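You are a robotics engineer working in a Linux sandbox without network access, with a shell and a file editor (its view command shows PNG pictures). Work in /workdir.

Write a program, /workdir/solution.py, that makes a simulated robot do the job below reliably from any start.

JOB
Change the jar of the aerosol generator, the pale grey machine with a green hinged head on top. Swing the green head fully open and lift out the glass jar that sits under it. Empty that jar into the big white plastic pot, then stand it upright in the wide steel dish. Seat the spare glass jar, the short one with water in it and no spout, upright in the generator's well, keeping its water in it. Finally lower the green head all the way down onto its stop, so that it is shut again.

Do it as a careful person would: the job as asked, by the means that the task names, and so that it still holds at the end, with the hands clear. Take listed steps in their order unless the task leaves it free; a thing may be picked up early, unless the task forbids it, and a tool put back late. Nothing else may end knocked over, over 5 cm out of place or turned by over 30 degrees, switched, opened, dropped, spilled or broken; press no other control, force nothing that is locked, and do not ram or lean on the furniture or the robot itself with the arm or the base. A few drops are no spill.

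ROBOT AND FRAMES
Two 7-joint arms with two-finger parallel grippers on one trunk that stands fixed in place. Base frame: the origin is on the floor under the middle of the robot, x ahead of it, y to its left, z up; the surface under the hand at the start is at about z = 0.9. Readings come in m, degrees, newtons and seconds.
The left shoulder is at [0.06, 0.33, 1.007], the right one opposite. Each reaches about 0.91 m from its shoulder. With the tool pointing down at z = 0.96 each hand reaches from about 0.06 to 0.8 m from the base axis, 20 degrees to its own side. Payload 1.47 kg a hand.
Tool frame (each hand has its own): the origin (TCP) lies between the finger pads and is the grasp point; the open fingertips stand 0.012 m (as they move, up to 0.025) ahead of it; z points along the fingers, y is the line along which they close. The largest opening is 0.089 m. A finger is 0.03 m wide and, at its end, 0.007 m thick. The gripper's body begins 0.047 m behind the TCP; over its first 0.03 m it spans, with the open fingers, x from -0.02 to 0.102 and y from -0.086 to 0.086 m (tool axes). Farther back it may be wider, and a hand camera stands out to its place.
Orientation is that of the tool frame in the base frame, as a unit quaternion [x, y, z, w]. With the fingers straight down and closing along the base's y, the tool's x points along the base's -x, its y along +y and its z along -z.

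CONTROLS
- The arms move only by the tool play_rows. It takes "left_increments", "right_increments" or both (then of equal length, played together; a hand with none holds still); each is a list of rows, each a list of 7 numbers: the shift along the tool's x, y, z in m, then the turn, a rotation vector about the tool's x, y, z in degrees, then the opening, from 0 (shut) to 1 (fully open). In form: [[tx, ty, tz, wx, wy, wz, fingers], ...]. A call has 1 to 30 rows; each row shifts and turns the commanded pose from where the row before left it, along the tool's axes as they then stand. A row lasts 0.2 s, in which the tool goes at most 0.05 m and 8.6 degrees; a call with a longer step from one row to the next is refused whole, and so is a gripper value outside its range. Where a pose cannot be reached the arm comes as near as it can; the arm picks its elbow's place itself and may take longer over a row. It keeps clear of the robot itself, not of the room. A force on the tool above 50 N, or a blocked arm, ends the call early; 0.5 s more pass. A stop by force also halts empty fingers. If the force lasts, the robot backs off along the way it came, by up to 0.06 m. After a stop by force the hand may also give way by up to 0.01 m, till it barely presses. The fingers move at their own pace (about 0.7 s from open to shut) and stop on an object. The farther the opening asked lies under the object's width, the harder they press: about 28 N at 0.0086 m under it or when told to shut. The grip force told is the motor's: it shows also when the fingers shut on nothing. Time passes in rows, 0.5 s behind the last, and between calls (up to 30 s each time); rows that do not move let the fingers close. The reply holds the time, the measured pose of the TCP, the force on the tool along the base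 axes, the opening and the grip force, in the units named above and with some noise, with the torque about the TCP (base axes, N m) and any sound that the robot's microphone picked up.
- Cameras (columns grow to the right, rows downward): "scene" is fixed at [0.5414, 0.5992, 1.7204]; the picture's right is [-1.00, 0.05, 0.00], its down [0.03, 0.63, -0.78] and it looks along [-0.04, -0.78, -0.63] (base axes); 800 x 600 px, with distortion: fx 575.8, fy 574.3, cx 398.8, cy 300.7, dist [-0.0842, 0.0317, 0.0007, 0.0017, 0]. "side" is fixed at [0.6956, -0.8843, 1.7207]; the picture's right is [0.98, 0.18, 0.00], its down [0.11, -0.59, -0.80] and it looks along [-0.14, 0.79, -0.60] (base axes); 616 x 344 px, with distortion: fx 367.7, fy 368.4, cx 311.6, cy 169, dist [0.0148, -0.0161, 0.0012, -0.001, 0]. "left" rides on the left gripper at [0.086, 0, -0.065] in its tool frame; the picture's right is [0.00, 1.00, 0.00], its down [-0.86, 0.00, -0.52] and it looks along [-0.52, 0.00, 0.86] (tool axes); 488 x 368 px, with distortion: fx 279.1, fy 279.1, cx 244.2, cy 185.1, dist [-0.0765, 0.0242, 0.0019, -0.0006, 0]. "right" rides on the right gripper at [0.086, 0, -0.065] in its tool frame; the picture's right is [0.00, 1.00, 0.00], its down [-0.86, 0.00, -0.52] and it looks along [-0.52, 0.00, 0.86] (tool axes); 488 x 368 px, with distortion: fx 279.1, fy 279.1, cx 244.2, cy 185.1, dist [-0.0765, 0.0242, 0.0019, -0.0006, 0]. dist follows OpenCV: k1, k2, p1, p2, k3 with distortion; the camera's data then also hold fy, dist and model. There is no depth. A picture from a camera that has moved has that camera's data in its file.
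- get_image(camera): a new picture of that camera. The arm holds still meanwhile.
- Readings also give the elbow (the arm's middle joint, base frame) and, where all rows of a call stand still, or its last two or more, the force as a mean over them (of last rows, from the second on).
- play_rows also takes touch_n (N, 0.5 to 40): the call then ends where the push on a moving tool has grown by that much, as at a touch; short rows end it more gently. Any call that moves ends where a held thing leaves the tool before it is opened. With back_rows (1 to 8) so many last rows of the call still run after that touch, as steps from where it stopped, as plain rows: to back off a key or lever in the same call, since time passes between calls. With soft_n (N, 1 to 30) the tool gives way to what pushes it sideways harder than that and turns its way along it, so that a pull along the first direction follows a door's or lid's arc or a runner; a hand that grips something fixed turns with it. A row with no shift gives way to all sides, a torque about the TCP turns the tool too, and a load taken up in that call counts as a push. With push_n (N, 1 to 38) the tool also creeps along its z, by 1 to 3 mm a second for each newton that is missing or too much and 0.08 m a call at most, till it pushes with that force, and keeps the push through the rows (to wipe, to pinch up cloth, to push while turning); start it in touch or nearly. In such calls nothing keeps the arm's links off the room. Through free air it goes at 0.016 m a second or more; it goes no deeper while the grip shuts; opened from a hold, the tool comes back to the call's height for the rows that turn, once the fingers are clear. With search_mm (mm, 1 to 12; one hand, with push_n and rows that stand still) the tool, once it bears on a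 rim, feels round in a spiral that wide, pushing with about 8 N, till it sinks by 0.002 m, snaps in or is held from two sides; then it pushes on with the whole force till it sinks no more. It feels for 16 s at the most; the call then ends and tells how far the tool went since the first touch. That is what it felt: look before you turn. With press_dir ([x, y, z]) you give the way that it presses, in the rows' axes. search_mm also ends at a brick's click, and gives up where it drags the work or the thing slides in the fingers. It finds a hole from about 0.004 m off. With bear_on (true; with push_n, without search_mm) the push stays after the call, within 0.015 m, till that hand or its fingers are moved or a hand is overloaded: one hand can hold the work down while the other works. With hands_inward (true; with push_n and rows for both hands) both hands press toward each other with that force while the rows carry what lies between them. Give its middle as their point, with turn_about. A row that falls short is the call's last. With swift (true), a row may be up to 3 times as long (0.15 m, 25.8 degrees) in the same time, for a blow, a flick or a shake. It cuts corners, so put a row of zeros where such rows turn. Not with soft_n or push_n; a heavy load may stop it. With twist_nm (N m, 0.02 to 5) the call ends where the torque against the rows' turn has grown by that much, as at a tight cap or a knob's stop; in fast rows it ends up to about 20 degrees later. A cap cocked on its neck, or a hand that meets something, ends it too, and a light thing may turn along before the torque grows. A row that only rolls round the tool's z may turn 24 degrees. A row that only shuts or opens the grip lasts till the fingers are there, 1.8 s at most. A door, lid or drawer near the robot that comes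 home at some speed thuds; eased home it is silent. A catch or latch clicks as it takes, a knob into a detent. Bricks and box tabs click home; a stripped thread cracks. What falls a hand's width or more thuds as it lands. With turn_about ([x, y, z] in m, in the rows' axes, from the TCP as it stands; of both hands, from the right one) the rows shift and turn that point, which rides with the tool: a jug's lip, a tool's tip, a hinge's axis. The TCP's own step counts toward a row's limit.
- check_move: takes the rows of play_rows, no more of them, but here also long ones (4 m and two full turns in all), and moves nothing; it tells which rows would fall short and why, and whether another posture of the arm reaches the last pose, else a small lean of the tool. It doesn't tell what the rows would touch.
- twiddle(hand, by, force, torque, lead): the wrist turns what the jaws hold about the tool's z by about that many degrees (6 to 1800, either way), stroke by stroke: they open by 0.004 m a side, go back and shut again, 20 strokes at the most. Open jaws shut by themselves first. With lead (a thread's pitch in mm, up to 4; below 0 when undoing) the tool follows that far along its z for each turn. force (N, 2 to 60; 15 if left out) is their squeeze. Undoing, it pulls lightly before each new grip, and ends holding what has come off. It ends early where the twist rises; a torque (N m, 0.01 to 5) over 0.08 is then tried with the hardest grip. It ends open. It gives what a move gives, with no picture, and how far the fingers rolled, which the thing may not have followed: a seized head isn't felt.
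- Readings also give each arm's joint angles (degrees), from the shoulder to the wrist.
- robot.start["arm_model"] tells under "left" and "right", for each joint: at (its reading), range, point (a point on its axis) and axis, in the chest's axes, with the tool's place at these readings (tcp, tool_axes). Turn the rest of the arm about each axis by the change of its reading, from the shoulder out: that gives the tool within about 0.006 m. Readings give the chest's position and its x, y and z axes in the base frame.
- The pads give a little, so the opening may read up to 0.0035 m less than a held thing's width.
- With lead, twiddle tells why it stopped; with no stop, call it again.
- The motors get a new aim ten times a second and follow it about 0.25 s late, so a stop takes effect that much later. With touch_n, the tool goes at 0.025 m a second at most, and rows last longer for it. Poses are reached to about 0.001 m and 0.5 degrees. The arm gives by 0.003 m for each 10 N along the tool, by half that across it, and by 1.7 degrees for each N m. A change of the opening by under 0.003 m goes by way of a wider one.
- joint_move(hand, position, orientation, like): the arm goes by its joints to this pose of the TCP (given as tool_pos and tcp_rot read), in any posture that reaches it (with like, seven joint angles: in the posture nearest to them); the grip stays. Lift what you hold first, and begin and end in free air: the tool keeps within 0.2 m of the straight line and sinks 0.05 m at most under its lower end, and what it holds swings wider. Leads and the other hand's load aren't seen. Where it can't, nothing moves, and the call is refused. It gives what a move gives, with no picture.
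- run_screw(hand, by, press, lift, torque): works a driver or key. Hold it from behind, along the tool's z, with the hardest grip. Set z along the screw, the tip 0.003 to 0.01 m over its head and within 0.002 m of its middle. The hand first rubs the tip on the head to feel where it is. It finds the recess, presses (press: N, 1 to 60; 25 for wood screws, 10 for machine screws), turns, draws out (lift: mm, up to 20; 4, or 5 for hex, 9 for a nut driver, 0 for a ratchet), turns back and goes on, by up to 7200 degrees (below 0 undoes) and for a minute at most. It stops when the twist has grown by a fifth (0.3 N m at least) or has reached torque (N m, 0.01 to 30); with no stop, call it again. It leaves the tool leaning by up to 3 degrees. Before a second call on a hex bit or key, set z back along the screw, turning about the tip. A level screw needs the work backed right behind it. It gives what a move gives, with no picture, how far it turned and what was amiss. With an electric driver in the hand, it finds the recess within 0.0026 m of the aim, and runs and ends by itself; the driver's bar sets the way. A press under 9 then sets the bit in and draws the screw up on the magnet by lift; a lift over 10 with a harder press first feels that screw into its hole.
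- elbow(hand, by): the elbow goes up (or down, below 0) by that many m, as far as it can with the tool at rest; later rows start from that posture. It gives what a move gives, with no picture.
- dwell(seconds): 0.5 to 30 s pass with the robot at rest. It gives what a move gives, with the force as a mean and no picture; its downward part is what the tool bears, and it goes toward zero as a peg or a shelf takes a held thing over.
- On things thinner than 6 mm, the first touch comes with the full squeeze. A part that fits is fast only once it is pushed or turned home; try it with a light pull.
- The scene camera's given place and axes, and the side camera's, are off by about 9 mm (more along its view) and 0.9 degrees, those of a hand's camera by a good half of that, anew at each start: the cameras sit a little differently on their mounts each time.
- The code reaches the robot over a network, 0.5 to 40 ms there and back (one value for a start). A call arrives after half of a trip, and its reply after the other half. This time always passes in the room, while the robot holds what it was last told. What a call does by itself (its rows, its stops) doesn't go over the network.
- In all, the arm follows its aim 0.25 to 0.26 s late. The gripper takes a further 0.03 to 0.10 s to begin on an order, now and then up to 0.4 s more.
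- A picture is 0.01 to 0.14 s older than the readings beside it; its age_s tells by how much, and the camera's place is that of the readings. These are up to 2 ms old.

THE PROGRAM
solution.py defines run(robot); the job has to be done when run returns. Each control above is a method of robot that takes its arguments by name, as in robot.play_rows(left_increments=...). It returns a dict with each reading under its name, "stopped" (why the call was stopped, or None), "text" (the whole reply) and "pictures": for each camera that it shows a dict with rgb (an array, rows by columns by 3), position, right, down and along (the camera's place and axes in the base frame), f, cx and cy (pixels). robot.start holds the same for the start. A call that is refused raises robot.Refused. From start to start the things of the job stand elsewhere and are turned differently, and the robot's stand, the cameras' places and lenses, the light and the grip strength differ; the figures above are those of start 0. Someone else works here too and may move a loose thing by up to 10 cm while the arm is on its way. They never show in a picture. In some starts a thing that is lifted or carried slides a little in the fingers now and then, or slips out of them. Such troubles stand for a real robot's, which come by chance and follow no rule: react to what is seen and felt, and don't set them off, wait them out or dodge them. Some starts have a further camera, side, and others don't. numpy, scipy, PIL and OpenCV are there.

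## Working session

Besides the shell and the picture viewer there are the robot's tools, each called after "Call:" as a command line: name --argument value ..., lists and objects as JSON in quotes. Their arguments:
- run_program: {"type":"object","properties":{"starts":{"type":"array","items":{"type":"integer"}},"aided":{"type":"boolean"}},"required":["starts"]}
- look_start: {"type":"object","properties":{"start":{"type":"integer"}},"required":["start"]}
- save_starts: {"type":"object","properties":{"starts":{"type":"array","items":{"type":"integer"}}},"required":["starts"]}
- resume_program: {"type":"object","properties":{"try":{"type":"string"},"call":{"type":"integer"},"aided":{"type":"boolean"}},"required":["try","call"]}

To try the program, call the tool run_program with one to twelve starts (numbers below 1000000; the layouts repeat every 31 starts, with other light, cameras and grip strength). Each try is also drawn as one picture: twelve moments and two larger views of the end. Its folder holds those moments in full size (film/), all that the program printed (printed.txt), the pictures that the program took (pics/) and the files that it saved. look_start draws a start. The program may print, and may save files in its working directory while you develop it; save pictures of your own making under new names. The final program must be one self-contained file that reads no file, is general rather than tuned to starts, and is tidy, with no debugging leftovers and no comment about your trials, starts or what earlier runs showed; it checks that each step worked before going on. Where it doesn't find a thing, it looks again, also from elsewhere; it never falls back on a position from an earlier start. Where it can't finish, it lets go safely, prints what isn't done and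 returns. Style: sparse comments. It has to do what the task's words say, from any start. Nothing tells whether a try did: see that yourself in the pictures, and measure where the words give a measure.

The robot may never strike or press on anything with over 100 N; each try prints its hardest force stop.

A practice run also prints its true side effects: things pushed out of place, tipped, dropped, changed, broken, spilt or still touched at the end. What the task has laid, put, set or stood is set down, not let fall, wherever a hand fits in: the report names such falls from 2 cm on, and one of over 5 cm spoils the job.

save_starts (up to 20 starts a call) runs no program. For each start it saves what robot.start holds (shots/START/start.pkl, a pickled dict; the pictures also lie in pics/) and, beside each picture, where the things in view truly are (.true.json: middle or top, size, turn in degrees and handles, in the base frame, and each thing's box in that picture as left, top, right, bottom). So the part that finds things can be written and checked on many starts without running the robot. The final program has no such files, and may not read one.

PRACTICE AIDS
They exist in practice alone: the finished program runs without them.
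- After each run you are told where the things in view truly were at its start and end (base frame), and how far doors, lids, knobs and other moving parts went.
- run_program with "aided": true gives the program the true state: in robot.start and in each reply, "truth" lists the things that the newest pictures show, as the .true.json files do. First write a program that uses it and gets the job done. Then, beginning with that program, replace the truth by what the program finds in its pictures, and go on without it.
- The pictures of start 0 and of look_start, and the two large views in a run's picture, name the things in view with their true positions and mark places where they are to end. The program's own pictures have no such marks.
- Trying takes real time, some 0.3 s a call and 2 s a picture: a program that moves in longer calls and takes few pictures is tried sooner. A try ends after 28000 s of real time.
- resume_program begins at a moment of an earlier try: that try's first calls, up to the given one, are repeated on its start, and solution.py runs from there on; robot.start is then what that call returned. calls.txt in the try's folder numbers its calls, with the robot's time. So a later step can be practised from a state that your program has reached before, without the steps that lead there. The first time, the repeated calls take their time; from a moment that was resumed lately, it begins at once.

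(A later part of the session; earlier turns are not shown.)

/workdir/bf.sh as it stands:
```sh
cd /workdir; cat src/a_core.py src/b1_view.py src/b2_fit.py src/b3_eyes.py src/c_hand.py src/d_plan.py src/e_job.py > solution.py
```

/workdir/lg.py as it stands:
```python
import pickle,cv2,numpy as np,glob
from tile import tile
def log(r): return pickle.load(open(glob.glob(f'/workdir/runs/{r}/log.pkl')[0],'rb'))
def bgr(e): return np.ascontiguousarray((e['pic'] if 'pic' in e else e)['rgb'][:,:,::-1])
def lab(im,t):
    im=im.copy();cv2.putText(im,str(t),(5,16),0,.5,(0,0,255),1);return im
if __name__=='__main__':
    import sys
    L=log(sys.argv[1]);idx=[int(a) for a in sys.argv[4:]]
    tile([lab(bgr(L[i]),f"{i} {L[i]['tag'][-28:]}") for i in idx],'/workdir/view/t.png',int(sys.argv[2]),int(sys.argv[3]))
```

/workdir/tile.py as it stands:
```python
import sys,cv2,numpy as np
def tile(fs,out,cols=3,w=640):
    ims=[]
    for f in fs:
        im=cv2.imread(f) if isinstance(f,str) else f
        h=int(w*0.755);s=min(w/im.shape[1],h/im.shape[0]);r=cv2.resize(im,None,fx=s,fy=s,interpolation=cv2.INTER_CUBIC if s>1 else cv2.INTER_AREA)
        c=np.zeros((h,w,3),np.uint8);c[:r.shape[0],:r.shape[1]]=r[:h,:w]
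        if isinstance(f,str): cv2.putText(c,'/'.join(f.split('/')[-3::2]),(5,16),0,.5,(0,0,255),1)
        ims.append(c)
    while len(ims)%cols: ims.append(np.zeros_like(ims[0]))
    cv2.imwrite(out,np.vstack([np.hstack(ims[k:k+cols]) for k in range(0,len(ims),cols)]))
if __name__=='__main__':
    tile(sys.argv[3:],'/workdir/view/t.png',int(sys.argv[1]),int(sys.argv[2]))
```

Call:
run_program --starts '[312,314,316,317,318,319,320,322]' --aided true

```text
start 312: the program ran to its end; ended at 342 s after 195 calls; force stops 0; side effects: none; picture: runs/073_start312/film.png
truly, at the start (base frame, m): generator head middle [0.824, 0.16, 1.091], turned to -0.0 degrees (shut 0.0, open 100.0); generator jar middle [0.805, 0.16, 1.039], turned -90.0 degrees; waste water pot middle [0.361, -0.141, 0.965], turned -137.0 degrees; steel parts dish middle [0.411, 0.093, 0.921], turned -99.0 degrees; spare jar middle [0.536, 0.336, 0.939], turned -131.0 degrees; well of the generator top [0.805, 0.16, 1.0], turned -90.0 degrees; absolute filter middle [0.595, -0.31, 0.95], turned -86.0 degrees; coarse filter middle [0.615, -0.405, 0.95], turned -99.0 degrees; clogged filter middle [0.62, -0.22, 0.95], turned -77.0 degrees
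truly, at the end (base frame, m): generator head middle [0.824, 0.16, 1.091], turned to -0.0 degrees (shut 0.0, open 100.0); generator jar middle [0.41, 0.093, 0.953], turned 149.0 degrees; waste water pot middle [0.361, -0.141, 0.965], turned -137.0 degrees; steel parts dish middle [0.411, 0.093, 0.921], turned -99.0 degrees; spare jar middle [0.807, 0.159, 1.039], turned -137.0 degrees; well of the generator top [0.805, 0.16, 1.0], turned -90.0 degrees
truly, parts that move: generator head turns from 0 (shut) to 100 (open) degrees: -0 at the start, -0 to 100 on the way, -0 at the end; cleaner spray trigger turns from 0 (shut) to 20 (open) degrees: -0 at the start, -0 to -0 on the way, -0 at the end; generator switch turns from -12 (shut) to 12 (open) degrees: -12 at the start, -12 to -12 on the way, -12 at the end; fan speed dial turns from -120 (shut) to 120 (open) degrees: -120 at the start, -120 to -120 on the way, -120 at the end; fan switch turns from -12 (shut) to 12 (open) degrees: -12 at the start, -12 to -12 on the way, -12 at the end
faked pot [ 0.0724 -0.054   0.    ]
faked dish [-0.0855 -0.0235  0.    ]
faked spare jar [-0.0238  0.0871  0.    ]
cpu 56 pics 46
least gaps [(50, 180, 6, ['swing_head', 'set_fingers']), (50, 181, 5, ['swing_head', 'move'])]

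start 314: the program ran to its end; ended at 382 s after 205 calls; force stops 0; side effects: none; picture: runs/073_start314/film.png
truly, at the start (base frame, m): generator head middle [0.724, -0.04, 1.091], turned to -0.0 degrees (shut 0.0, open 100.0); generator jar middle [0.705, -0.04, 1.039], turned -90.0 degrees; waste water pot middle [0.278, -0.476, 0.965], turned 105.0 degrees; steel parts dish middle [0.269, -0.053, 0.921], turned -10.0 degrees; spare jar middle [0.549, 0.13, 0.939], turned -25.0 degrees; well of the generator top [0.705, -0.04, 1.0], turned -90.0 degrees; beaker middle [0.5, 0.25, 0.947], turned -90.0 degrees; salt pot middle [0.52, 0.36, 0.93], turned -90.0 degrees; weighing dish middle [0.48, 0.465, 0.912], turned -90.0 degrees; cleaner spray trigger middle [0.713, 0.33, 1.125], turned to -0.0 degrees (shut 0.0, open 20.0); flask of salt water middle [0.64, 0.24, 0.972], turned -90.0 degrees
truly, at the end (base frame, m): generator head middle [0.724, -0.04, 1.091], turned to -0.0 degrees (shut 0.0, open 100.0); generator jar middle [0.27, -0.05, 0.953], turned -54.0 degrees; waste water pot middle [0.278, -0.476, 0.965], turned 105.0 degrees; steel parts dish middle [0.269, -0.053, 0.921], turned -10.0 degrees; spare jar middle [0.705, -0.039, 1.039], turned -52.0 degrees; well of the generator top [0.705, -0.04, 1.0], turned -90.0 degrees
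truly, parts that move: generator head turns from 0 (shut) to 100 (open) degrees: -0 at the start, -0 to 100 on the way, -0 at the end; cleaner spray trigger turns from 0 (shut) to 20 (open) degrees: -0 at the start, -0 to -0 on the way, -0 at the end; generator switch turns from -12 (shut) to 12 (open) degrees: -12 at the start, -12 to -12 on the way, -12 at the end; lab oven heat dial turns from 0 (shut) to 270 (open) degrees: 0 at the start, 0 to 0 on the way, 0 at the end; lab oven door turns from 0 (shut) to 110 (open) degrees: 0 at the start, 0 to 0 on the way, 0 at the end; lab balance tare button slides from 0 (shut) to 2 (open) mm: -0 at the start, -0 to -0 on the way, -0 at the end; fan speed dial turns from -120 (shut) to 120 (open) degrees: -120 at the start, -120 to -120 on the way, -120 at the end; fan switch turns from -12 (shut) to 12 (open) degrees: -12 at the start, -12 to -12 on the way, -12 at the end
faked pot [-0.0021 -0.0903  0.    ]
faked dish [-0.014   0.0896  0.    ]
faked spare jar [-0.0791 -0.0403  0.    ]
cpu 70 pics 46
least gaps [(52, 205, 2, ['park', 'travel', 'raise_elbow']), (56, 87, 2, ['travel', 'leg', 'move'])]

start 316: the program ran to its end; ended at 370 s after 200 calls; force stops 0; side effects: none; picture: runs/073_start316/film.png
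truly, at the start (base frame, m): generator head middle [0.724, -0.24, 1.091], turned to -0.0 degrees (shut 0.0, open 100.0); generator jar middle [0.705, -0.24, 1.039], turned -90.0 degrees; waste water pot middle [0.313, -0.592, 0.965], turned 169.0 degrees; steel parts dish middle [0.292, -0.285, 0.921], turned -72.0 degrees; spare jar middle [0.304, 0.023, 0.939], turned 88.0 degrees; well of the generator top [0.705, -0.24, 1.0], turned -90.0 degrees; weighing dish middle [0.48, 0.265, 0.912], turned -90.0 degrees; stirring spoon middle [0.54, 0.41, 0.907], turned -83.0 degrees; lab balance tare button middle [0.661, 0.28, 0.961], slid to -0.0 (shut 0.0, open 0.002); cleaner spray trigger middle [0.713, 0.13, 1.125], turned to -0.0 degrees (shut 0.0, open 20.0); salt pot middle [0.52, 0.16, 0.93], turned -90.0 degrees; lab oven heat dial middle [0.509, 0.575, 0.972], turned to 0.0 degrees (shut 0.0, open 270.0); lab balance side door middle [0.78, 0.238, 1.092], slid to 0.0 (shut 0.0, open 0.108); beaker middle [0.5, 0.05, 0.947], turned -90.0 degrees; lab oven door middle [0.527, 0.731, 1.255], turned to 0.0 degrees (shut 0.0, open 110.0); balance pan middle [0.782, 0.34, 0.993], turned -90.0 degrees
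truly, at the end (base frame, m): generator head middle [0.724, -0.24, 1.091], turned to -0.0 degrees (shut 0.0, open 100.0); generator jar middle [0.292, -0.285, 0.953], turned -144.0 degrees; waste water pot middle [0.313, -0.592, 0.965], turned 169.0 degrees; steel parts dish middle [0.292, -0.285, 0.921], turned -72.0 degrees; spare jar middle [0.705, -0.241, 1.039], turned -10.0 degrees; well of the generator top [0.705, -0.24, 1.0], turned -90.0 degrees; lab oven door middle [0.527, 0.731, 1.255], turned to 0.0 degrees (shut 0.0, open 110.0)
truly, parts that move: generator head turns from 0 (shut) to 100 (open) degrees: -0 at the start, -0 to 100 on the way, -0 at the end; lab balance tare button slides from 0 (shut) to 2 (open) mm: -0 at the start, -0 to -0 on the way, -0 at the end; cleaner spray trigger turns from 0 (shut) to 20 (open) degrees: -0 at the start, -0 to -0 on the way, -0 at the end; lab oven heat dial turns from 0 (shut) to 270 (open) degrees: 0 at the start, 0 to 0 on the way, 0 at the end; lab balance side door slides from 0 (shut) to 108 (open) mm: 0 at the start, 0 to 0 on the way, 0 at the end; lab oven door turns from 0 (shut) to 110 (open) degrees: 0 at the start, 0 to 0 on the way, 0 at the end; generator switch turns from -12 (shut) to 12 (open) degrees: -12 at the start, -12 to -12 on the way, -12 at the end; fan speed dial turns from -120 (shut) to 120 (open) degrees: -120 at the start, -120 to -120 on the way, -120 at the end
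faked pot [-0.0749  0.0482  0.    ]
faked dish [0.0712 0.0541 0.    ]
faked spare jar [ 0.0878 -0.016   0.    ]
  lower 130 6.0 mm
cpu 59 pics 46
least gaps [(40, 185, 5, ['swing_head', 'set_fingers']), (41, 184, 5, ['swing_head', 'move'])]

start 317: the program ran to its end; ended at 343 s after 194 calls; force stops 0; side effects: none; picture: runs/073_start317/film.png
truly, at the start (base frame, m): generator head middle [0.724, 0.26, 1.091], turned to -0.0 degrees (shut 0.0, open 100.0); generator jar middle [0.705, 0.26, 1.039], turned -90.0 degrees; waste water pot middle [0.327, -0.134, 0.965], turned -167.0 degrees; steel parts dish middle [0.286, 0.111, 0.921], turned -134.0 degrees; spare jar middle [0.292, 0.392, 0.939], turned 150.0 degrees; well of the generator top [0.705, 0.26, 1.0], turned -90.0 degrees; coarse filter middle [0.515, -0.305, 0.95], turned -99.0 degrees; absolute filter middle [0.495, -0.21, 0.95], turned -86.0 degrees; clogged filter middle [0.52, -0.12, 0.95], turned -77.0 degrees
truly, at the end (base frame, m): generator head middle [0.724, 0.26, 1.091], turned to -0.0 degrees (shut 0.0, open 100.0); generator jar middle [0.285, 0.11, 0.953], turned -178.0 degrees; waste water pot middle [0.327, -0.134, 0.965], turned -166.0 degrees; steel parts dish middle [0.286, 0.111, 0.921], turned -134.0 degrees; spare jar middle [0.707, 0.259, 1.039], turned -176.0 degrees; well of the generator top [0.705, 0.26, 1.0], turned -90.0 degrees
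truly, parts that move: generator head turns from 0 (shut) to 100 (open) degrees: -0 at the start, -0 to 100 on the way, -0 at the end; cleaner spray trigger turns from 0 (shut) to 20 (open) degrees: -0 at the start, -0 to -0 on the way, -0 at the end; generator switch turns from -12 (shut) to 12 (open) degrees: -12 at the start, -12 to -12 on the way, -12 at the end; fan speed dial turns from -120 (shut) to 120 (open) degrees: -120 at the start, -120 to -120 on the way, -120 at the end; fan switch turns from -12 (shut) to 12 (open) degrees: -12 at the start, -12 to -12 on the way, -12 at the end; lab balance side door slides from 0 (shut) to 108 (open) mm: 0 at the start, 0 to 0 on the way, 0 at the end
faked pot [0.0541 0.0721 0.    ]
faked dish [-0.0558  0.0702  0.    ]
faked spare jar [-0.0713  0.0543  0.    ]
cpu 56 pics 46
least gaps [(41, 71, 6, ['swing_head', 'set_fingers']), (42, 70, 6, ['swing_head', 'move'])]

start 318: the program ran to its end; ended at 531 s after 272 calls; force stops 0; side effects: none; picture: runs/073_start318/film.png
truly, at the start (base frame, m): generator head middle [0.724, -0.04, 1.091], turned to -0.0 degrees (shut 0.0, open 100.0); generator jar middle [0.705, -0.04, 1.039], turned -90.0 degrees; waste water pot middle [0.233, -0.448, 0.965], turned -3.0 degrees; steel parts dish middle [0.251, 0.062, 0.921], turned 95.0 degrees; spare jar middle [0.535, 0.117, 0.939], turned -167.0 degrees; well of the generator top [0.705, -0.04, 1.0], turned -90.0 degrees
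truly, at the end (base frame, m): generator head middle [0.724, -0.04, 1.091], turned to -0.0 degrees (shut 0.0, open 100.0); generator jar middle [0.251, 0.067, 0.953], turned -25.0 degrees; waste water pot middle [0.233, -0.448, 0.965], turned -3.0 degrees; steel parts dish middle [0.251, 0.062, 0.921], turned 95.0 degrees; spare jar middle [0.705, -0.04, 1.039], turned 167.0 degrees; well of the generator top [0.705, -0.04, 1.0], turned -90.0 degrees
truly, parts that move: generator head turns from 0 (shut) to 100 (open) degrees: -0 at the start, -0 to 100 on the way, -0 at the end; cleaner spray trigger turns from 0 (shut) to 20 (open) degrees: -0 at the start, -0 to -0 on the way, -0 at the end; generator switch turns from -12 (shut) to 12 (open) degrees: -12 at the start, -12 to -12 on the way, -12 at the end; lab oven heat dial turns from 0 (shut) to 270 (open) degrees: 0 at the start, 0 to 0 on the way, 0 at the end; lab oven door turns from 0 (shut) to 110 (open) degrees: 0 at the start, 0 to 0 on the way, 0 at the end; lab balance tare button slides from 0 (shut) to 2 (open) mm: -0 at the start, -0 to -0 on the way, -0 at the end; fan speed dial turns from -120 (shut) to 120 (open) degrees: -120 at the start, -120 to -120 on the way, -120 at the end; fan switch turns from -12 (shut) to 12 (open) degrees: -12 at the start, -12 to -12 on the way, -12 at the end
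faked pot [ 0.0857 -0.0277  0.    ]
faked dish [0.0356 0.0826 0.    ]
faked spare jar [0.0869 0.0243 0.    ]
Held up: no free way on with the old jar.
  survey 169 None {'old': [-2.0, -0.3, -0.2]} tilt 0 0
cpu 101 pics 60
least gaps [(29, 200, 2, ['stand_in_dish', 'bring_near', 'move']), (46, 221, 6, ['take', 'close_in', 'move'])]

start 319: the program ran to its end; ended at 382 s after 199 calls; force stops 0; side effects: none; picture: runs/073_start319/film.png
truly, at the start (base frame, m): generator head middle [0.774, 0.11, 1.091], turned to -0.0 degrees (shut 0.0, open 100.0); generator jar middle [0.755, 0.11, 1.039], turned -90.0 degrees; waste water pot middle [0.402, -0.241, 0.965], turned -108.0 degrees; steel parts dish middle [0.324, 0.129, 0.921], turned -143.0 degrees; spare jar middle [0.464, 0.51, 0.939], turned 96.0 degrees; well of the generator top [0.755, 0.11, 1.0], turned -90.0 degrees; absolute filter middle [0.545, -0.36, 0.95], turned -86.0 degrees; clogged filter middle [0.57, -0.27, 0.95], turned -77.0 degrees; coarse filter middle [0.565, -0.455, 0.95], turned -99.0 degrees; memory card middle [0.53, -0.18, 0.902], turned -78.0 degrees
truly, at the end (base frame, m): generator head middle [0.774, 0.11, 1.091], turned to -0.0 degrees (shut 0.0, open 100.0); generator jar middle [0.323, 0.129, 0.953], turned -44.0 degrees; waste water pot middle [0.402, -0.241, 0.965], turned -108.0 degrees; steel parts dish middle [0.324, 0.129, 0.921], turned -143.0 degrees; spare jar middle [0.756, 0.111, 1.039], turned 75.0 degrees; well of the generator top [0.755, 0.11, 1.0], turned -90.0 degrees
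truly, parts that move: generator head turns from 0 (shut) to 100 (open) degrees: -0 at the start, -0 to 100 on the way, -0 at the end; cleaner spray trigger turns from 0 (shut) to 20 (open) degrees: -0 at the start, -0 to -0 on the way, -0 at the end; generator switch turns from -12 (shut) to 12 (open) degrees: -12 at the start, -12 to -12 on the way, -12 at the end; fan speed dial turns from -120 (shut) to 120 (open) degrees: -120 at the start, -120 to -120 on the way, -120 at the end; fan switch turns from -12 (shut) to 12 (open) degrees: -12 at the start, -12 to -12 on the way, -12 at the end; lab balance tare button slides from 0 (shut) to 2 (open) mm: -0 at the start, -0 to -0 on the way, -0 at the end; lab oven heat dial turns from 0 (shut) to 270 (open) degrees: 0 at the start, 0 to 0 on the way, 0 at the end; lab balance side door slides from 0 (shut) to 108 (open) mm: 0 at the start, 0 to 0 on the way, 0 at the end
faked pot [-0.0127  0.0889  0.    ]
faked dish [-0.0145  0.0884  0.    ]
faked spare jar [-0.0909  0.0053  0.    ]
cpu 72 pics 46
least gaps [(50, 199, 2, ['park', 'travel', 'raise_elbow']), (52, 145, 2, ['reach', 'travel', 'raise_elbow'])]

start 320: the program ran to its end; ended at 346 s after 196 calls; force stops 0; side effects: none; picture: runs/073_start320/film.png
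truly, at the start (base frame, m): generator head middle [0.824, -0.14, 1.091], turned to -0.0 degrees (shut 0.0, open 100.0); generator jar middle [0.805, -0.14, 1.039], turned -90.0 degrees; waste water pot middle [0.421, -0.45, 0.965], turned -166.0 degrees; steel parts dish middle [0.364, -0.153, 0.921], turned 38.0 degrees; spare jar middle [0.508, 0.241, 0.939], turned -170.0 degrees; well of the generator top [0.805, -0.14, 1.0], turned -90.0 degrees; weighing dish middle [0.58, 0.365, 0.912], turned -90.0 degrees; salt pot middle [0.62, 0.26, 0.93], turned -90.0 degrees; beaker middle [0.6, 0.15, 0.947], turned -90.0 degrees
truly, at the end (base frame, m): generator head middle [0.824, -0.14, 1.091], turned to -0.0 degrees (shut 0.0, open 100.0); generator jar middle [0.363, -0.149, 0.953], turned -114.0 degrees; waste water pot middle [0.421, -0.45, 0.965], turned -166.0 degrees; steel parts dish middle [0.364, -0.153, 0.921], turned 38.0 degrees; spare jar middle [0.806, -0.141, 1.039], turned 149.0 degrees; well of the generator top [0.805, -0.14, 1.0], turned -90.0 degrees
truly, parts that move: generator head turns from 0 (shut) to 100 (open) degrees: -0 at the start, -0 to 100 on the way, -0 at the end; cleaner spray trigger turns from 0 (shut) to 20 (open) degrees: -0 at the start, -0 to -0 on the way, -0 at the end; generator switch turns from -12 (shut) to 12 (open) degrees: -12 at the start, -12 to -12 on the way, -12 at the end; lab oven door turns from 0 (shut) to 110 (open) degrees: 0 at the start, 0 to 0 on the way, 0 at the end; lab oven heat dial turns from 0 (shut) to 270 (open) degrees: 0 at the start, 0 to 0 on the way, 0 at the end; fan speed dial turns from -120 (shut) to 120 (open) degrees: -120 at the start, -120 to -120 on the way, -120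 at the end; fan switch turns from -12 (shut) to 12 (open) degrees: -12 at the start, -12 to -12 on the way, -12 at the end; top drawer slides from 0 (shut) to 475 (open) mm: 0 at the start, 0 to 0 on the way, 0 at the end
faked pot [-0.0845 -0.0331  0.    ]
faked dish [0.0597 0.0667 0.    ]
faked spare jar [0.0429 0.0781 0.    ]
  find 120 dish True [-0.8, 5.5, 0.0]
cpu 55 pics 46
least gaps [(47, 72, 4, ['swing_head', 'set_fingers']), (48, 71, 4, ['swing_head', 'move'])]

start 322: the program ran to its end; ended at 365 s after 200 calls; force stops 0; side effects: none; picture: runs/073_start322/film.png
truly, at the start (base frame, m): generator head middle [0.824, 0.16, 1.091], turned to -0.0 degrees (shut 0.0, open 100.0); generator jar middle [0.805, 0.16, 1.039], turned -90.0 degrees; waste water pot middle [0.338, -0.129, 0.965], turned 99.0 degrees; steel parts dish middle [0.348, 0.171, 0.921], turned 157.0 degrees; spare jar middle [0.576, 0.358, 0.939], turned 94.0 degrees; well of the generator top [0.805, 0.16, 1.0], turned -90.0 degrees; absolute filter middle [0.595, -0.31, 0.95], turned -86.0 degrees; coarse filter middle [0.615, -0.405, 0.95], turned -99.0 degrees; clogged filter middle [0.62, -0.22, 0.95], turned -77.0 degrees
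truly, at the end (base frame, m): generator head middle [0.824, 0.16, 1.091], turned to -0.0 degrees (shut 0.0, open 100.0); generator jar middle [0.348, 0.171, 0.953], turned -21.0 degrees; waste water pot middle [0.338, -0.129, 0.965], turned 99.0 degrees; steel parts dish middle [0.348, 0.171, 0.921], turned 157.0 degrees; spare jar middle [0.804, 0.162, 1.039], turned 69.0 degrees; well of the generator top [0.805, 0.16, 1.0], turned -90.0 degrees
truly, parts that move: generator head turns from 0 (shut) to 100 (open) degrees: -0 at the start, -0 to 100 on the way, -0 at the end; cleaner spray trigger turns from 0 (shut) to 20 (open) degrees: -0 at the start, -0 to -0 on the way, -0 at the end; generator switch turns from -12 (shut) to 12 (open) degrees: -12 at the start, -12 to -12 on the way, -12 at the end; fan speed dial turns from -120 (shut) to 120 (open) degrees: -120 at the start, -120 to -120 on the way, -120 at the end; fan switch turns from -12 (shut) to 12 (open) degrees: -12 at the start, -12 to -12 on the way, -12 at the end
faked pot [0.0491 0.0752 0.    ]
faked dish [0.0027 0.0906 0.    ]
faked spare jar [ 0.0222 -0.0858  0.    ]
  head 81 True [-2.8, 0.4, 0.1] 99.2 100.0
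  head 175 True [-3.1, 0.5, 0.3] 99.2 100.0
cpu 59 pics 46
least gaps [(52, 129, 6, ['stand_in_dish', 'lower', 'move']), (52, 130, 6, ['lower', 'move', 'rest'])]
```

```bash
cd /workdir && sh bf.sh && md5sum solution.py sol_run070.py; grep -i -H "hardest\|MOVED\|heard" runs/073*/printed.txt; python - <<'EOF'
import lg
L=lg.log('073_start317');last=None
for e in L:
    t=e['truth'].get('waste water pot')
    if t:
        s=(t['centre'],{k:v for k,v in t.items() if 'turn' in k or 'yaw' in k or 'tilt' in k})
        if s!=last: print(e.get('n'),e['tag'],s);last=s
EOF
grep -h "waste water pot" -o runs/073_start317/printed.txt | head -1; ls runs/073_start317
```

```text
53f71201ce475621077e37eb81d54209  solution.py
53f71201ce475621077e37eb81d54209  sol_run070.py
None start ([0.327, -0.134, 0.965], {'yaw': -167.0, 'tilt': 0})
114 handle.empty.shows_water.take ([0.327, -0.134, 0.965], {'yaw': -166.0, 'tilt': 0})
calls.txt
film
film.png
log.pkl
mounts.pkl
pics
printed.txt
solution.py
```

```bash
cd /workdir && python - <<'EOF'
import lg,glob,gc
for d in sorted(glob.glob('runs/*/log.pkl')):
    name=d.split('/')[1]
    try: n=int(name.split('start')[1].split('_')[0])
    except: continue
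    if n%31!=7 or int(name[:3])<14: continue
    L=lg.log(name);last=None;out=[]
    for e in L:
        t=e['truth'].get('waste water pot')
        if t:
            s=(t['centre'],t['yaw'])
            if s!=last: out.append((e.get('n'),e['tag'].split('.')[-2:],s));last=s
    print(name,out);del L;gc.collect()
EOF
cat runs/073_start317/printed.txt; sed -n 105,116p runs/073_start317/calls.txt; cat runs/062_start1060/printed.txt | grep -i -B1 -A1 hardest | cut -c1-300
```

```text
016_start38 [(None, ['start'], ([0.327, -0.134, 0.965], -167.0)), (140, ['held', 'take'], ([0.327, -0.134, 0.965], -166.0))]
020_start7 [(None, ['start'], ([0.327, -0.134, 0.965], -167.0)), (117, ['shows_water', 'take'], ([0.327, -0.134, 0.965], -166.0))]
029_start131 [(None, ['start'], ([0.327, -0.134, 0.965], -167.0)), (182, ['shows_water', 'take'], ([0.327, -0.134, 0.965], -166.0))]
035_start224 [(None, ['start'], ([0.327, -0.134, 0.965], -167.0))]
047_start255 [(None, ['start'], ([0.327, -0.134, 0.965], -167.0)), (118, ['shows_water', 'take'], ([0.327, -0.134, 0.965], -166.0))]
052_start131 [(None, ['start'], ([0.327, -0.134, 0.965], -167.0))]
073_start317 [(None, ['start'], ([0.327, -0.134, 0.965], -167.0)), (114, ['shows_water', 'take'], ([0.327, -0.134, 0.965], -166.0))]
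faked pot [0.0541 0.0721 0.    ]
faked dish [-0.0558  0.0702  0.    ]
faked spare jar [-0.0713  0.0543  0.    ]
cpu 56 pics 46
least gaps [(41, 71, 6, ['swing_head', 'set_fingers']), (42, 70, 6, ['swing_head', 'move'])]
105 196.6 s play_rows
106 196.6 s get_image
107 196.9 s get_image
108 199.7 s play_rows
109 206.3 s play_rows
110 207.4 s play_rows
111 210.9 s dwell
112 216.1 s play_rows
113 216.8 s play_rows
114 216.8 s get_image
115 217.2 s get_image
116 222.4 s play_rows
  ~ waste water pot 134 253.7 [0.313, -0.592, 0.965] 169.0 [0.314, -0.592, 0.965] 170.0 0
 * 134 handle.take.reach.travel.move t 253.7 r [0.3409, -0.0534, 1.0992] op 0.0888 stopped in row 13 (right hand): the arm was blocked (forearm on something o ['the right forearm leant on something, up to 48 N', 'hardest press of base, trunk or arm so far: 46 N', 'stops so far: 1']
 * 135 handle.take.reach.travel.move.rest t 254.7 r [0.3409, -0.0534, 1.0993] op 0.0888  ['hardest press of base, trunk or arm so far: 46 N', 'stops so far: 1']
 * 136 handle.take.reach.travel.move t 260.6 r [0.3486, -0.0475, 1.2527] op 0.0888  ['hardest press of base, trunk or arm so far: 46 N', 'stops so far: 1']
 * 137 handle.take.reach.travel.raise_elbow t 262.2 r [0.3482, -0.0476, 1.252] op 0.0888  ['hardest press of base, trunk or arm so far: 46 N', 'stops so far: 1']
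 * 138 handle.take.reach.travel.move t 264.2 r [0.3596, -0.0462, 1.0979] op 0.0888  ['hardest press of base, trunk or arm so far: 46 N', 'stops so far: 1']
 * 139 handle.take.reach.travel.raise_elbow t 265.0 r [0.3594, -0.046, 1.0983] op 0.0888  ['hardest press of base, trunk or arm so far: 46 N', 'stops so far: 1']
 * 140 handle.take.reach.travel.move t 269.5 r [0.3605, -0.047, 0.9969] op 0.0888  ['hardest press of base, trunk or arm so far: 46 N', 'stops so far: 1']
 * 142 handle.take.close_in.move t 271.5 r [0.33, -0.0119, 0.9726] op 0.0888  ['hardest press of base, trunk or arm so far: 46 N', 'stops so far: 1']
 * 144 handle.take.close_in.move t 274.1 r [0.3055, 0.0199, 0.9463] op 0.0888  ['hardest press of base, trunk or arm so far: 46 N', 'stops so far: 1']
 * 145 handle.take.close_in.set_fingers t 275.6 r [0.3054, 0.02, 0.9464] op 0.0678  ['hardest press of base, trunk or arm so far: 46 N', 'stops so far: 1']
 * 147 handle.lift.move t 277.6 r [0.3051, 0.0214, 1.0015] op 0.0678  ['hardest press of base, trunk or arm so far: 46 N', 'stops so far: 1']
 * 149 handle.lift.move t 280.7 r [0.3063, 0.0203, 1.1206] op 0.0678  ['hardest press of base, trunk or arm so far: 46 N', 'stops so far: 1']
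 * 151 handle.seat.bring_over_well.move t 286.6 r [0.5853, -0.2695, 1.122] op 0.0678  ['hardest press of base, trunk or arm so far: 46 N', 'stops so far: 1']
 * 152 handle.seat.bring_over_well.raise_elbow t 287.6 r [0.585, -0.2698, 1.1218] op 0.0678  ['hardest press of base, trunk or arm so far: 46 N', 'stops so far: 1']
 * 155 handle.seat.bring_over_well.move t 290.1 r [0.7026, -0.2431, 1.1013] op 0.0678  ['hardest press of base, trunk or arm so far: 46 N', 'stops so far: 1']
 * 157 handle.seat.lower.move t 291.4 r [0.7023, -0.2413, 1.0728] op 0.0678  ['hardest press of base, trunk or arm so far: 46 N', 'stops so far: 1']
 * 158 handle.seat.lower.move t 294.4 r [0.7027, -0.2423, 1.0467] op 0.0678 TOUCH ['hardest press of base, trunk or arm so far: 46 N', 'stops so far: 1']
 * 159 handle.seat.lower.move.rest t 295.4 r [0.7027, -0.2423, 1.0467] op 0.0678  ['hardest press of base, trunk or arm so far: 46 N', 'stops so far: 1']
 * 160 handle.seat.let_go.set_fingers t 296.7 r [0.7027, -0.2423, 1.0467] op 0.0887  ['hardest press of base, trunk or arm so far: 46 N', 'stops so far: 1']
 * 161 handle.seat.let_go.move t 298.6 r [0.6274, -0.2823, 1.1008] op 0.0887  ['hardest press of base, trunk or arm so far: 46 N', 'stops so far: 1']
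 * 163 handle.withdraw.move t 300.4 r [0.6281, -0.2815, 1.1603] op 0.0887  ['hardest press of base, trunk or arm so far: 46 N', 'stops so far: 1']
 * 164 swing_head.reach.travel.move t 303.1 r [0.6502, -0.2585, 1.1977] op 0.0887  ['hardest press of base, trunk or arm so far: 46 N', 'stops so far: 1']
 * 165 swing_head.reach.travel.raise_elbow t 303.9 r [0.65, -0.2586, 1.1976] op 0.0887  ['hardest press of base, trunk or arm so far: 46 N', 'stops so far: 1']
 * 166 swing_head.reach.travel.move t 305.6 r [0.6739, -0.2408, 1.2354] op 0.0887  ['hardest press of base, trunk or arm so far: 46 N', 'stops so far: 1']
 * 167 swing_head.reach.travel.raise_elbow t 306.4 r [0.6737, -0.2402, 1.2362] op 0.0887  ['hardest press of base, trunk or arm so far: 46 N', 'stops so far: 1']
 * 169 swing_head.pinch.move t 308.4 r [0.7526, -0.2397, 1.2414] op 0.0887  ['hardest press of base, trunk or arm so far: 46 N', 'stops so far: 1']
 * 171 swing_head.pinch.set_fingers t 310.0 r [0.7525, -0.2397, 1.2414] op 0.0561  ['hardest press of base, trunk or arm so far: 46 N', 'stops so far: 1']
 * 172 swing_head.pinch.move t 310.8 r [0.7772, -0.2416, 1.244] op 0.0561  ['hardest press of base, trunk or arm so far: 46 N', 'stops so far: 1']
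 * 173 swing_head.pinch.move t 313.3 r [0.8034, -0.2392, 1.2438] op 0.0561  ['hardest press of base, trunk or arm so far: 46 N', 'stops so far: 1']
 * 174 swing_head.pinch.set_fingers t 314.8 r [0.8034, -0.2399, 1.2441] op 0.0357  ['hardest press of base, trunk or arm so far: 46 N', 'stops so far: 1']
 * 175 swing_head.move t 319.4 r [0.6211, -0.2399, 1.1251] op 0.0357  ['hardest press of base, trunk or arm so far: 46 N', 'stops so far: 1']
 * 176 swing_head.move t 325.9 r [0.6197, -0.24, 1.1076] op 0.0357  ['hardest press of base, trunk or arm so far: 46 N', 'stops so far: 1']
 * 177 swing_head.move t 329.0 r [0.6195, -0.24, 1.1015] op 0.0357  ['hardest press of base, trunk or arm so far: 46 N', 'stops so far: 1']
 * 178 swing_head.set_fingers t 331.1 r [0.6195, -0.24, 1.1015] op 0.0496  ['hardest press of base, trunk or arm so far: 46 N', 'stops so far: 1']
 * 179 swing_head.move t 332.0 r [0.5824, -0.2393, 1.1098] op 0.0496  ['hardest press of base, trunk or arm so far: 46 N', 'stops so far: 1']
 * 187 swing_head.set_fingers t 343.9 r [0.6303, -0.2404, 1.1446] op 0.0881  ['hardest press of base, trunk or arm so far: 46 N', 'stops so far: 1']
 * 188 swing_head.move t 345.6 r [0.5649, -0.2397, 1.1666] op 0.0881  ['hardest press of base, trunk or arm so far: 46 N', 'stops so far: 1']
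  UNWIND 189 2.8 [0.0, 0.0, 0.0, 0.0] 
 * 190 stand_down.park_both.park.travel.move t 349.9 r [0.6117, -0.1573, 1.2415] op 0.0881  ['hardest press of base, trunk or arm so far: 46 N', 'stops so far: 1']
 * 191 stand_down.park_both.park.travel.raise_elbow t 351.7 r [0.6118, -0.1575, 1.2414] op 0.0881  ['hardest press of base, trunk or arm so far: 46 N', 'stops so far: 1']
 * 192 stand_down.park_both.park.travel.move t 353.8 r [0.6855, -0.1501, 1.3231] op 0.0881  ['hardest press of base, trunk or arm so far: 46 N', 'stops so far: 1']
 * 193 stand_down.park_both.park.travel.raise_elbow t 354.9 r [0.6856, -0.1504, 1.3229] op 0.0881  ['hardest press of base, trunk or arm so far: 46 N', 'stops so far: 1']
 * 194 stand_down.park_both.park.travel.move t 358.5 r [0.4544, -0.364, 1.309] op 0.0881  ['hardest press of base, trunk or arm so far: 46 N', 'stops so far: 1']
 * 195 stand_down.park_both.park.travel.raise_elbow t 359.8 r [0.4546, -0.364, 1.3086] op 0.0881  ['hardest press of base, trunk or arm so far: 46 N', 'stops so far: 1']
 * 196 stand_down.park_both.park.travel.move t 364.7 r [0.1536, -0.5949, 1.2939] op 0.0881  ['hardest press of base, trunk or arm so far: 46 N', 'stops so far: 1']
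 * 197 stand_down.park_both.park.travel.raise_elbow t 365.7 r [0.1537, -0.5945, 1.2936] op 0.0881  ['hardest press of base, trunk or arm so far: 46 N', 'stops so far: 1']
cpu 61 pics 46
```

Call:
run_program --starts '[1078,1079,1080,1081,1082,1083,1084]'

```text
start 1078: the program ran to its end; ended at 383 s after 195 calls; force stops 0; side effects: none; picture: runs/074_start1078/film.png
truly, at the start (base frame, m): generator head middle [0.724, 0.16, 1.091], turned to -0.0 degrees (shut 0.0, open 100.0); generator jar middle [0.705, 0.16, 1.039], turned -90.0 degrees; waste water pot middle [0.321, -0.145, 0.965], turned -5.0 degrees; steel parts dish middle [0.253, 0.121, 0.921], turned -164.0 degrees; spare jar middle [0.277, 0.443, 0.939], turned -29.0 degrees; well of the generator top [0.705, 0.16, 1.0], turned -90.0 degrees; absolute filter middle [0.495, -0.31, 0.95], turned -86.0 degrees; coarse filter middle [0.515, -0.405, 0.95], turned -99.0 degrees; clogged filter middle [0.52, -0.22, 0.95], turned -77.0 degrees; memory card middle [0.48, -0.13, 0.902], turned -78.0 degrees; fan speed dial middle [0.648, -0.212, 0.962], turned to -120.0 degrees (shut -120.0, open 120.0)
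truly, at the end (base frame, m): generator head middle [0.724, 0.16, 1.091], turned to -0.0 degrees (shut 0.0, open 100.0); generator jar middle [0.253, 0.122, 0.953], turned 114.0 degrees; waste water pot middle [0.321, -0.145, 0.965], turned -5.0 degrees; steel parts dish middle [0.253, 0.121, 0.921], turned -164.0 degrees; spare jar middle [0.706, 0.158, 1.039], turned 14.0 degrees; well of the generator top [0.705, 0.16, 1.0], turned -90.0 degrees
truly, parts that move: generator head turns from 0 (shut) to 100 (open) degrees: -0 at the start, -0 to 100 on the way, -0 at the end; fan speed dial turns from -120 (shut) to 120 (open) degrees: -120 at the start, -120 to -120 on the way, -120 at the end; cleaner spray trigger turns from 0 (shut) to 20 (open) degrees: -0 at the start, -0 to -0 on the way, -0 at the end; generator switch turns from -12 (shut) to 12 (open) degrees: -12 at the start, -12 to -12 on the way, -12 at the end; fan switch turns from -12 (shut) to 12 (open) degrees: -12 at the start, -12 to -12 on the way, -12 at the end; lab balance tare button slides from 0 (shut) to 2 (open) mm: -0 at the start, -0 to -0 on the way, -0 at the end

start 1079: the program ran to its end; ended at 414 s after 202 calls; force stops 0; side effects: none; picture: runs/074_start1079/film.png
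truly, at the start (base frame, m): generator head middle [0.774, 0.16, 1.091], turned to -0.0 degrees (shut 0.0, open 100.0); generator jar middle [0.755, 0.16, 1.039], turned -90.0 degrees; waste water pot middle [0.353, -0.121, 0.965], turned 66.0 degrees; steel parts dish middle [0.3, 0.178, 0.921], turned -78.0 degrees; spare jar middle [0.542, 0.295, 0.939], turned -2.0 degrees; well of the generator top [0.755, 0.16, 1.0], turned -90.0 degrees; absolute filter middle [0.545, -0.31, 0.95], turned -86.0 degrees; coarse filter middle [0.565, -0.405, 0.95], turned -99.0 degrees; clogged filter middle [0.57, -0.22, 0.95], turned -77.0 degrees; memory card middle [0.53, -0.13, 0.902], turned -78.0 degrees
truly, at the end (base frame, m): generator head middle [0.774, 0.16, 1.091], turned to -0.0 degrees (shut 0.0, open 100.0); generator jar middle [0.301, 0.179, 0.953], turned 110.0 degrees; waste water pot middle [0.353, -0.121, 0.965], turned 66.0 degrees; steel parts dish middle [0.3, 0.178, 0.921], turned -78.0 degrees; spare jar middle [0.754, 0.161, 1.039], turned -17.0 degrees; well of the generator top [0.755, 0.16, 1.0], turned -90.0 degrees
truly, parts that move: generator head turns from 0 (shut) to 100 (open) degrees: -0 at the start, -0 to 100 on the way, -0 at the end; cleaner spray trigger turns from 0 (shut) to 20 (open) degrees: -0 at the start, -0 to -0 on the way, -0 at the end; generator switch turns from -12 (shut) to 12 (open) degrees: -12 at the start, -12 to -12 on the way, -12 at the end; fan speed dial turns from -120 (shut) to 120 (open) degrees: -120 at the start, -120 to -120 on the way, -120 at the end; fan switch turns from -12 (shut) to 12 (open) degrees: -12 at the start, -12 to -12 on the way, -12 at the end

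start 1080: the program ran to its end; ended at 378 s after 193 calls; force stops 0; side effects: none; picture: runs/074_start1080/film.png
truly, at the start (base frame, m): generator head middle [0.774, 0.01, 1.091], turned to -0.0 degrees (shut 0.0, open 100.0); generator jar middle [0.755, 0.01, 1.039], turned -90.0 degrees; waste water pot middle [0.354, -0.469, 0.965], turned -67.0 degrees; steel parts dish middle [0.379, -0.125, 0.921], turned 162.0 degrees; spare jar middle [0.258, 0.168, 0.939], turned -38.0 degrees; well of the generator top [0.755, 0.01, 1.0], turned -90.0 degrees
truly, at the end (base frame, m): generator head middle [0.774, 0.01, 1.091], turned to -0.0 degrees (shut 0.0, open 100.0); generator jar middle [0.379, -0.125, 0.953], turned -110.0 degrees; waste water pot middle [0.354, -0.469, 0.965], turned -67.0 degrees; steel parts dish middle [0.379, -0.125, 0.921], turned 162.0 degrees; spare jar middle [0.757, 0.01, 1.039], turned -120.0 degrees; well of the generator top [0.755, 0.01, 1.0], turned -90.0 degrees
truly, parts that move: generator head turns from 0 (shut) to 100 (open) degrees: -0 at the start, -0 to 100 on the way, -0 at the end; cleaner spray trigger turns from 0 (shut) to 20 (open) degrees: -0 at the start, -0 to -0 on the way, -0 at the end; lab balance side door slides from 0 (shut) to 108 (open) mm: 0 at the start, 0 to 0 on the way, 0 at the end; generator switch turns from -12 (shut) to 12 (open) degrees: -12 at the start, -12 to -12 on the way, -12 at the end; fan speed dial turns from -120 (shut) to 120 (open) degrees: -120 at the start, -120 to -120 on the way, -120 at the end; fan switch turns from -12 (shut) to 12 (open) degrees: -12 at the start, -12 to -12 on the way, -12 at the end

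start 1081: the program ran to its end; ended at 360 s after 190 calls; force stops 0; side effects: none; picture: runs/074_start1081/film.png
truly, at the start (base frame, m): generator head middle [0.824, 0.11, 1.091], turned to -0.0 degrees (shut 0.0, open 100.0); generator jar middle [0.805, 0.11, 1.039], turned -90.0 degrees; waste water pot middle [0.454, -0.123, 0.965], turned 97.0 degrees; steel parts dish middle [0.359, 0.063, 0.921], turned 164.0 degrees; spare jar middle [0.465, 0.301, 0.939], turned -19.0 degrees; well of the generator top [0.805, 0.11, 1.0], turned -90.0 degrees; absolute filter middle [0.595, -0.36, 0.95], turned -86.0 degrees; clogged filter middle [0.62, -0.27, 0.95], turned -77.0 degrees; coarse filter middle [0.615, -0.455, 0.95], turned -99.0 degrees; memory card middle [0.58, -0.18, 0.902], turned -78.0 degrees
truly, at the end (base frame, m): generator head middle [0.824, 0.11, 1.091], turned to -0.0 degrees (shut 0.0, open 100.0); generator jar middle [0.358, 0.064, 0.953], turned 147.0 degrees; waste water pot middle [0.454, -0.123, 0.965], turned 97.0 degrees; steel parts dish middle [0.359, 0.063, 0.921], turned 164.0 degrees; spare jar middle [0.806, 0.107, 1.039], turned 27.0 degrees; well of the generator top [0.805, 0.11, 1.0], turned -90.0 degrees
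truly, parts that move: generator head turns from 0 (shut) to 100 (open) degrees: -0 at the start, -0 to 100 on the way, -0 at the end; cleaner spray trigger turns from 0 (shut) to 20 (open) degrees: -0 at the start, -0 to -0 on the way, -0 at the end; lab balance side door slides from 0 (shut) to 108 (open) mm: 0 at the start, 0 to 0 on the way, 0 at the end; lab balance tare button slides from 0 (shut) to 2 (open) mm: -0 at the start, -0 to -0 on the way, -0 at the end; generator switch turns from -12 (shut) to 12 (open) degrees: -12 at the start, -12 to -12 on the way, -12 at the end; fan speed dial turns from -120 (shut) to 120 (open) degrees: -120 at the start, -120 to -120 on the way, -120 at the end; fan switch turns from -12 (shut) to 12 (open) degrees: -12 at the start, -12 to -12 on the way, -12 at the end

start 1082: the program ran to its end; ended at 410 s after 212 calls; force stops 0; side effects: none; picture: runs/074_start1082/film.png
truly, at the start (base frame, m): generator head middle [0.774, 0.11, 1.091], turned to -0.0 degrees (shut 0.0, open 100.0); generator jar middle [0.755, 0.11, 1.039], turned -90.0 degrees; waste water pot middle [0.334, -0.128, 0.965], turned -136.0 degrees; steel parts dish middle [0.345, 0.079, 0.921], turned -3.0 degrees; spare jar middle [0.419, 0.49, 0.939], turned -79.0 degrees; well of the generator top [0.755, 0.11, 1.0], turned -90.0 degrees; absolute filter middle [0.545, -0.36, 0.95], turned -86.0 degrees; clogged filter middle [0.57, -0.27, 0.95], turned -77.0 degrees; coarse filter middle [0.565, -0.455, 0.95], turned -99.0 degrees; memory card middle [0.53, -0.18, 0.902], turned -78.0 degrees
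truly, at the end (base frame, m): generator head middle [0.774, 0.11, 1.091], turned to -0.0 degrees (shut 0.0, open 100.0); generator jar middle [0.346, 0.079, 0.953], turned 145.0 degrees; waste water pot middle [0.334, -0.128, 0.965], turned -135.0 degrees; steel parts dish middle [0.345, 0.079, 0.921], turned -3.0 degrees; spare jar middle [0.755, 0.109, 1.039], turned -59.0 degrees; well of the generator top [0.755, 0.11, 1.0], turned -90.0 degrees
truly, parts that move: generator head turns from 0 (shut) to 100 (open) degrees: -0 at the start, -0 to 100 on the way, -0 at the end; cleaner spray trigger turns from 0 (shut) to 20 (open) degrees: -0 at the start, -0 to -0 on the way, -0 at the end; generator switch turns from -12 (shut) to 12 (open) degrees: -12 at the start, -12 to -12 on the way, -12 at the end; fan speed dial turns from -120 (shut) to 120 (open) degrees: -120 at the start, -120 to -120 on the way, -120 at the end; fan switch turns from -12 (shut) to 12 (open) degrees: -12 at the start, -12 to -12 on the way, -12 at the end; lab balance tare button slides from 0 (shut) to 2 (open) mm: -0 at the start, -0 to -0 on the way, -0 at the end; lab oven heat dial turns from 0 (shut) to 270 (open) degrees: 0 at the start, 0 to 0 on the way, 0 at the end; lab balance side door slides from 0 (shut) to 108 (open) mm: 0 at the start, 0 to 0 on the way, 0 at the end

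start 1083: the program ran to its end; ended at 355 s after 189 calls; force stops 0; side effects: none; picture: runs/074_start1083/film.png
truly, at the start (base frame, m): generator head middle [0.824, 0.11, 1.091], turned to -0.0 degrees (shut 0.0, open 100.0); generator jar middle [0.805, 0.11, 1.039], turned -90.0 degrees; waste water pot middle [0.414, -0.163, 0.965], turned -14.0 degrees; steel parts dish middle [0.343, 0.236, 0.921], turned -101.0 degrees; spare jar middle [0.678, 0.295, 0.939], turned 13.0 degrees; well of the generator top [0.805, 0.11, 1.0], turned -90.0 degrees; absolute filter middle [0.595, -0.36, 0.95], turned -86.0 degrees; clogged filter middle [0.62, -0.27, 0.95], turned -77.0 degrees; coarse filter middle [0.615, -0.455, 0.95], turned -99.0 degrees; memory card middle [0.58, -0.18, 0.902], turned -78.0 degrees
truly, at the end (base frame, m): generator head middle [0.824, 0.11, 1.091], turned to -0.0 degrees (shut 0.0, open 100.0); generator jar middle [0.344, 0.237, 0.953], turned -59.0 degrees; waste water pot middle [0.414, -0.163, 0.965], turned -14.0 degrees; steel parts dish middle [0.343, 0.236, 0.921], turned -101.0 degrees; spare jar middle [0.804, 0.112, 1.039], turned -4.0 degrees; well of the generator top [0.805, 0.11, 1.0], turned -90.0 degrees
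truly, parts that move: generator head turns from 0 (shut) to 100 (open) degrees: -0 at the start, -0 to 100 on the way, -0 at the end; cleaner spray trigger turns from 0 (shut) to 20 (open) degrees: -0 at the start, -0 to -0 on the way, -0 at the end; generator switch turns from -12 (shut) to 12 (open) degrees: -12 at the start, -12 to -12 on the way, -12 at the end; fan speed dial turns from -120 (shut) to 120 (open) degrees: -120 at the start, -120 to -120 on the way, -120 at the end; fan switch turns from -12 (shut) to 12 (open) degrees: -12 at the start, -12 to -12 on the way, -12 at the end

start 1084: the program ran to its end; ended at 493 s after 265 calls; force stops 0; side effects: none; picture: runs/074_start1084/film.png
truly, at the start (base frame, m): generator head middle [0.774, 0.21, 1.091], turned to -0.0 degrees (shut 0.0, open 100.0); generator jar middle [0.755, 0.21, 1.039], turned -90.0 degrees; waste water pot middle [0.278, -0.082, 0.965], turned 97.0 degrees; steel parts dish middle [0.297, 0.162, 0.921], turned 117.0 degrees; spare jar middle [0.39, 0.369, 0.939], turned -93.0 degrees; well of the generator top [0.755, 0.21, 1.0], turned -90.0 degrees; absolute filter middle [0.545, -0.26, 0.95], turned -86.0 degrees; coarse filter middle [0.565, -0.355, 0.95], turned -99.0 degrees; clogged filter middle [0.57, -0.17, 0.95], turned -77.0 degrees
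truly, at the end (base frame, m): generator head middle [0.774, 0.21, 1.091], turned to -0.0 degrees (shut 0.0, open 100.0); generator jar middle [0.294, 0.163, 0.953], turned 162.0 degrees; waste water pot middle [0.278, -0.082, 0.965], turned 97.0 degrees; steel parts dish middle [0.297, 0.162, 0.921], turned 117.0 degrees; spare jar middle [0.755, 0.21, 1.039], turned -56.0 degrees; well of the generator top [0.755, 0.21, 1.0], turned -90.0 degrees
truly, parts that move: generator head turns from 0 (shut) to 100 (open) degrees: -0 at the start, -0 to 100 on the way, -0 at the end; cleaner spray trigger turns from 0 (shut) to 20 (open) degrees: -0 at the start, -0 to -0 on the way, -0 at the end; lab balance side door slides from 0 (shut) to 108 (open) mm: 0 at the start, 0 to 0 on the way, 0 at the end; generator switch turns from -12 (shut) to 12 (open) degrees: -12 at the start, -12 to -12 on the way, -12 at the end; fan speed dial turns from -120 (shut) to 120 (open) degrees: -120 at the start, -120 to -120 on the way, -120 at the end; fan switch turns from -12 (shut) to 12 (open) degrees: -12 at the start, -12 to -12 on the way, -12 at the end; lab balance tare button slides from 0 (shut) to 2 (open) mm: -0 at the start, -0 to -0 on the way, -0 at the end
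```

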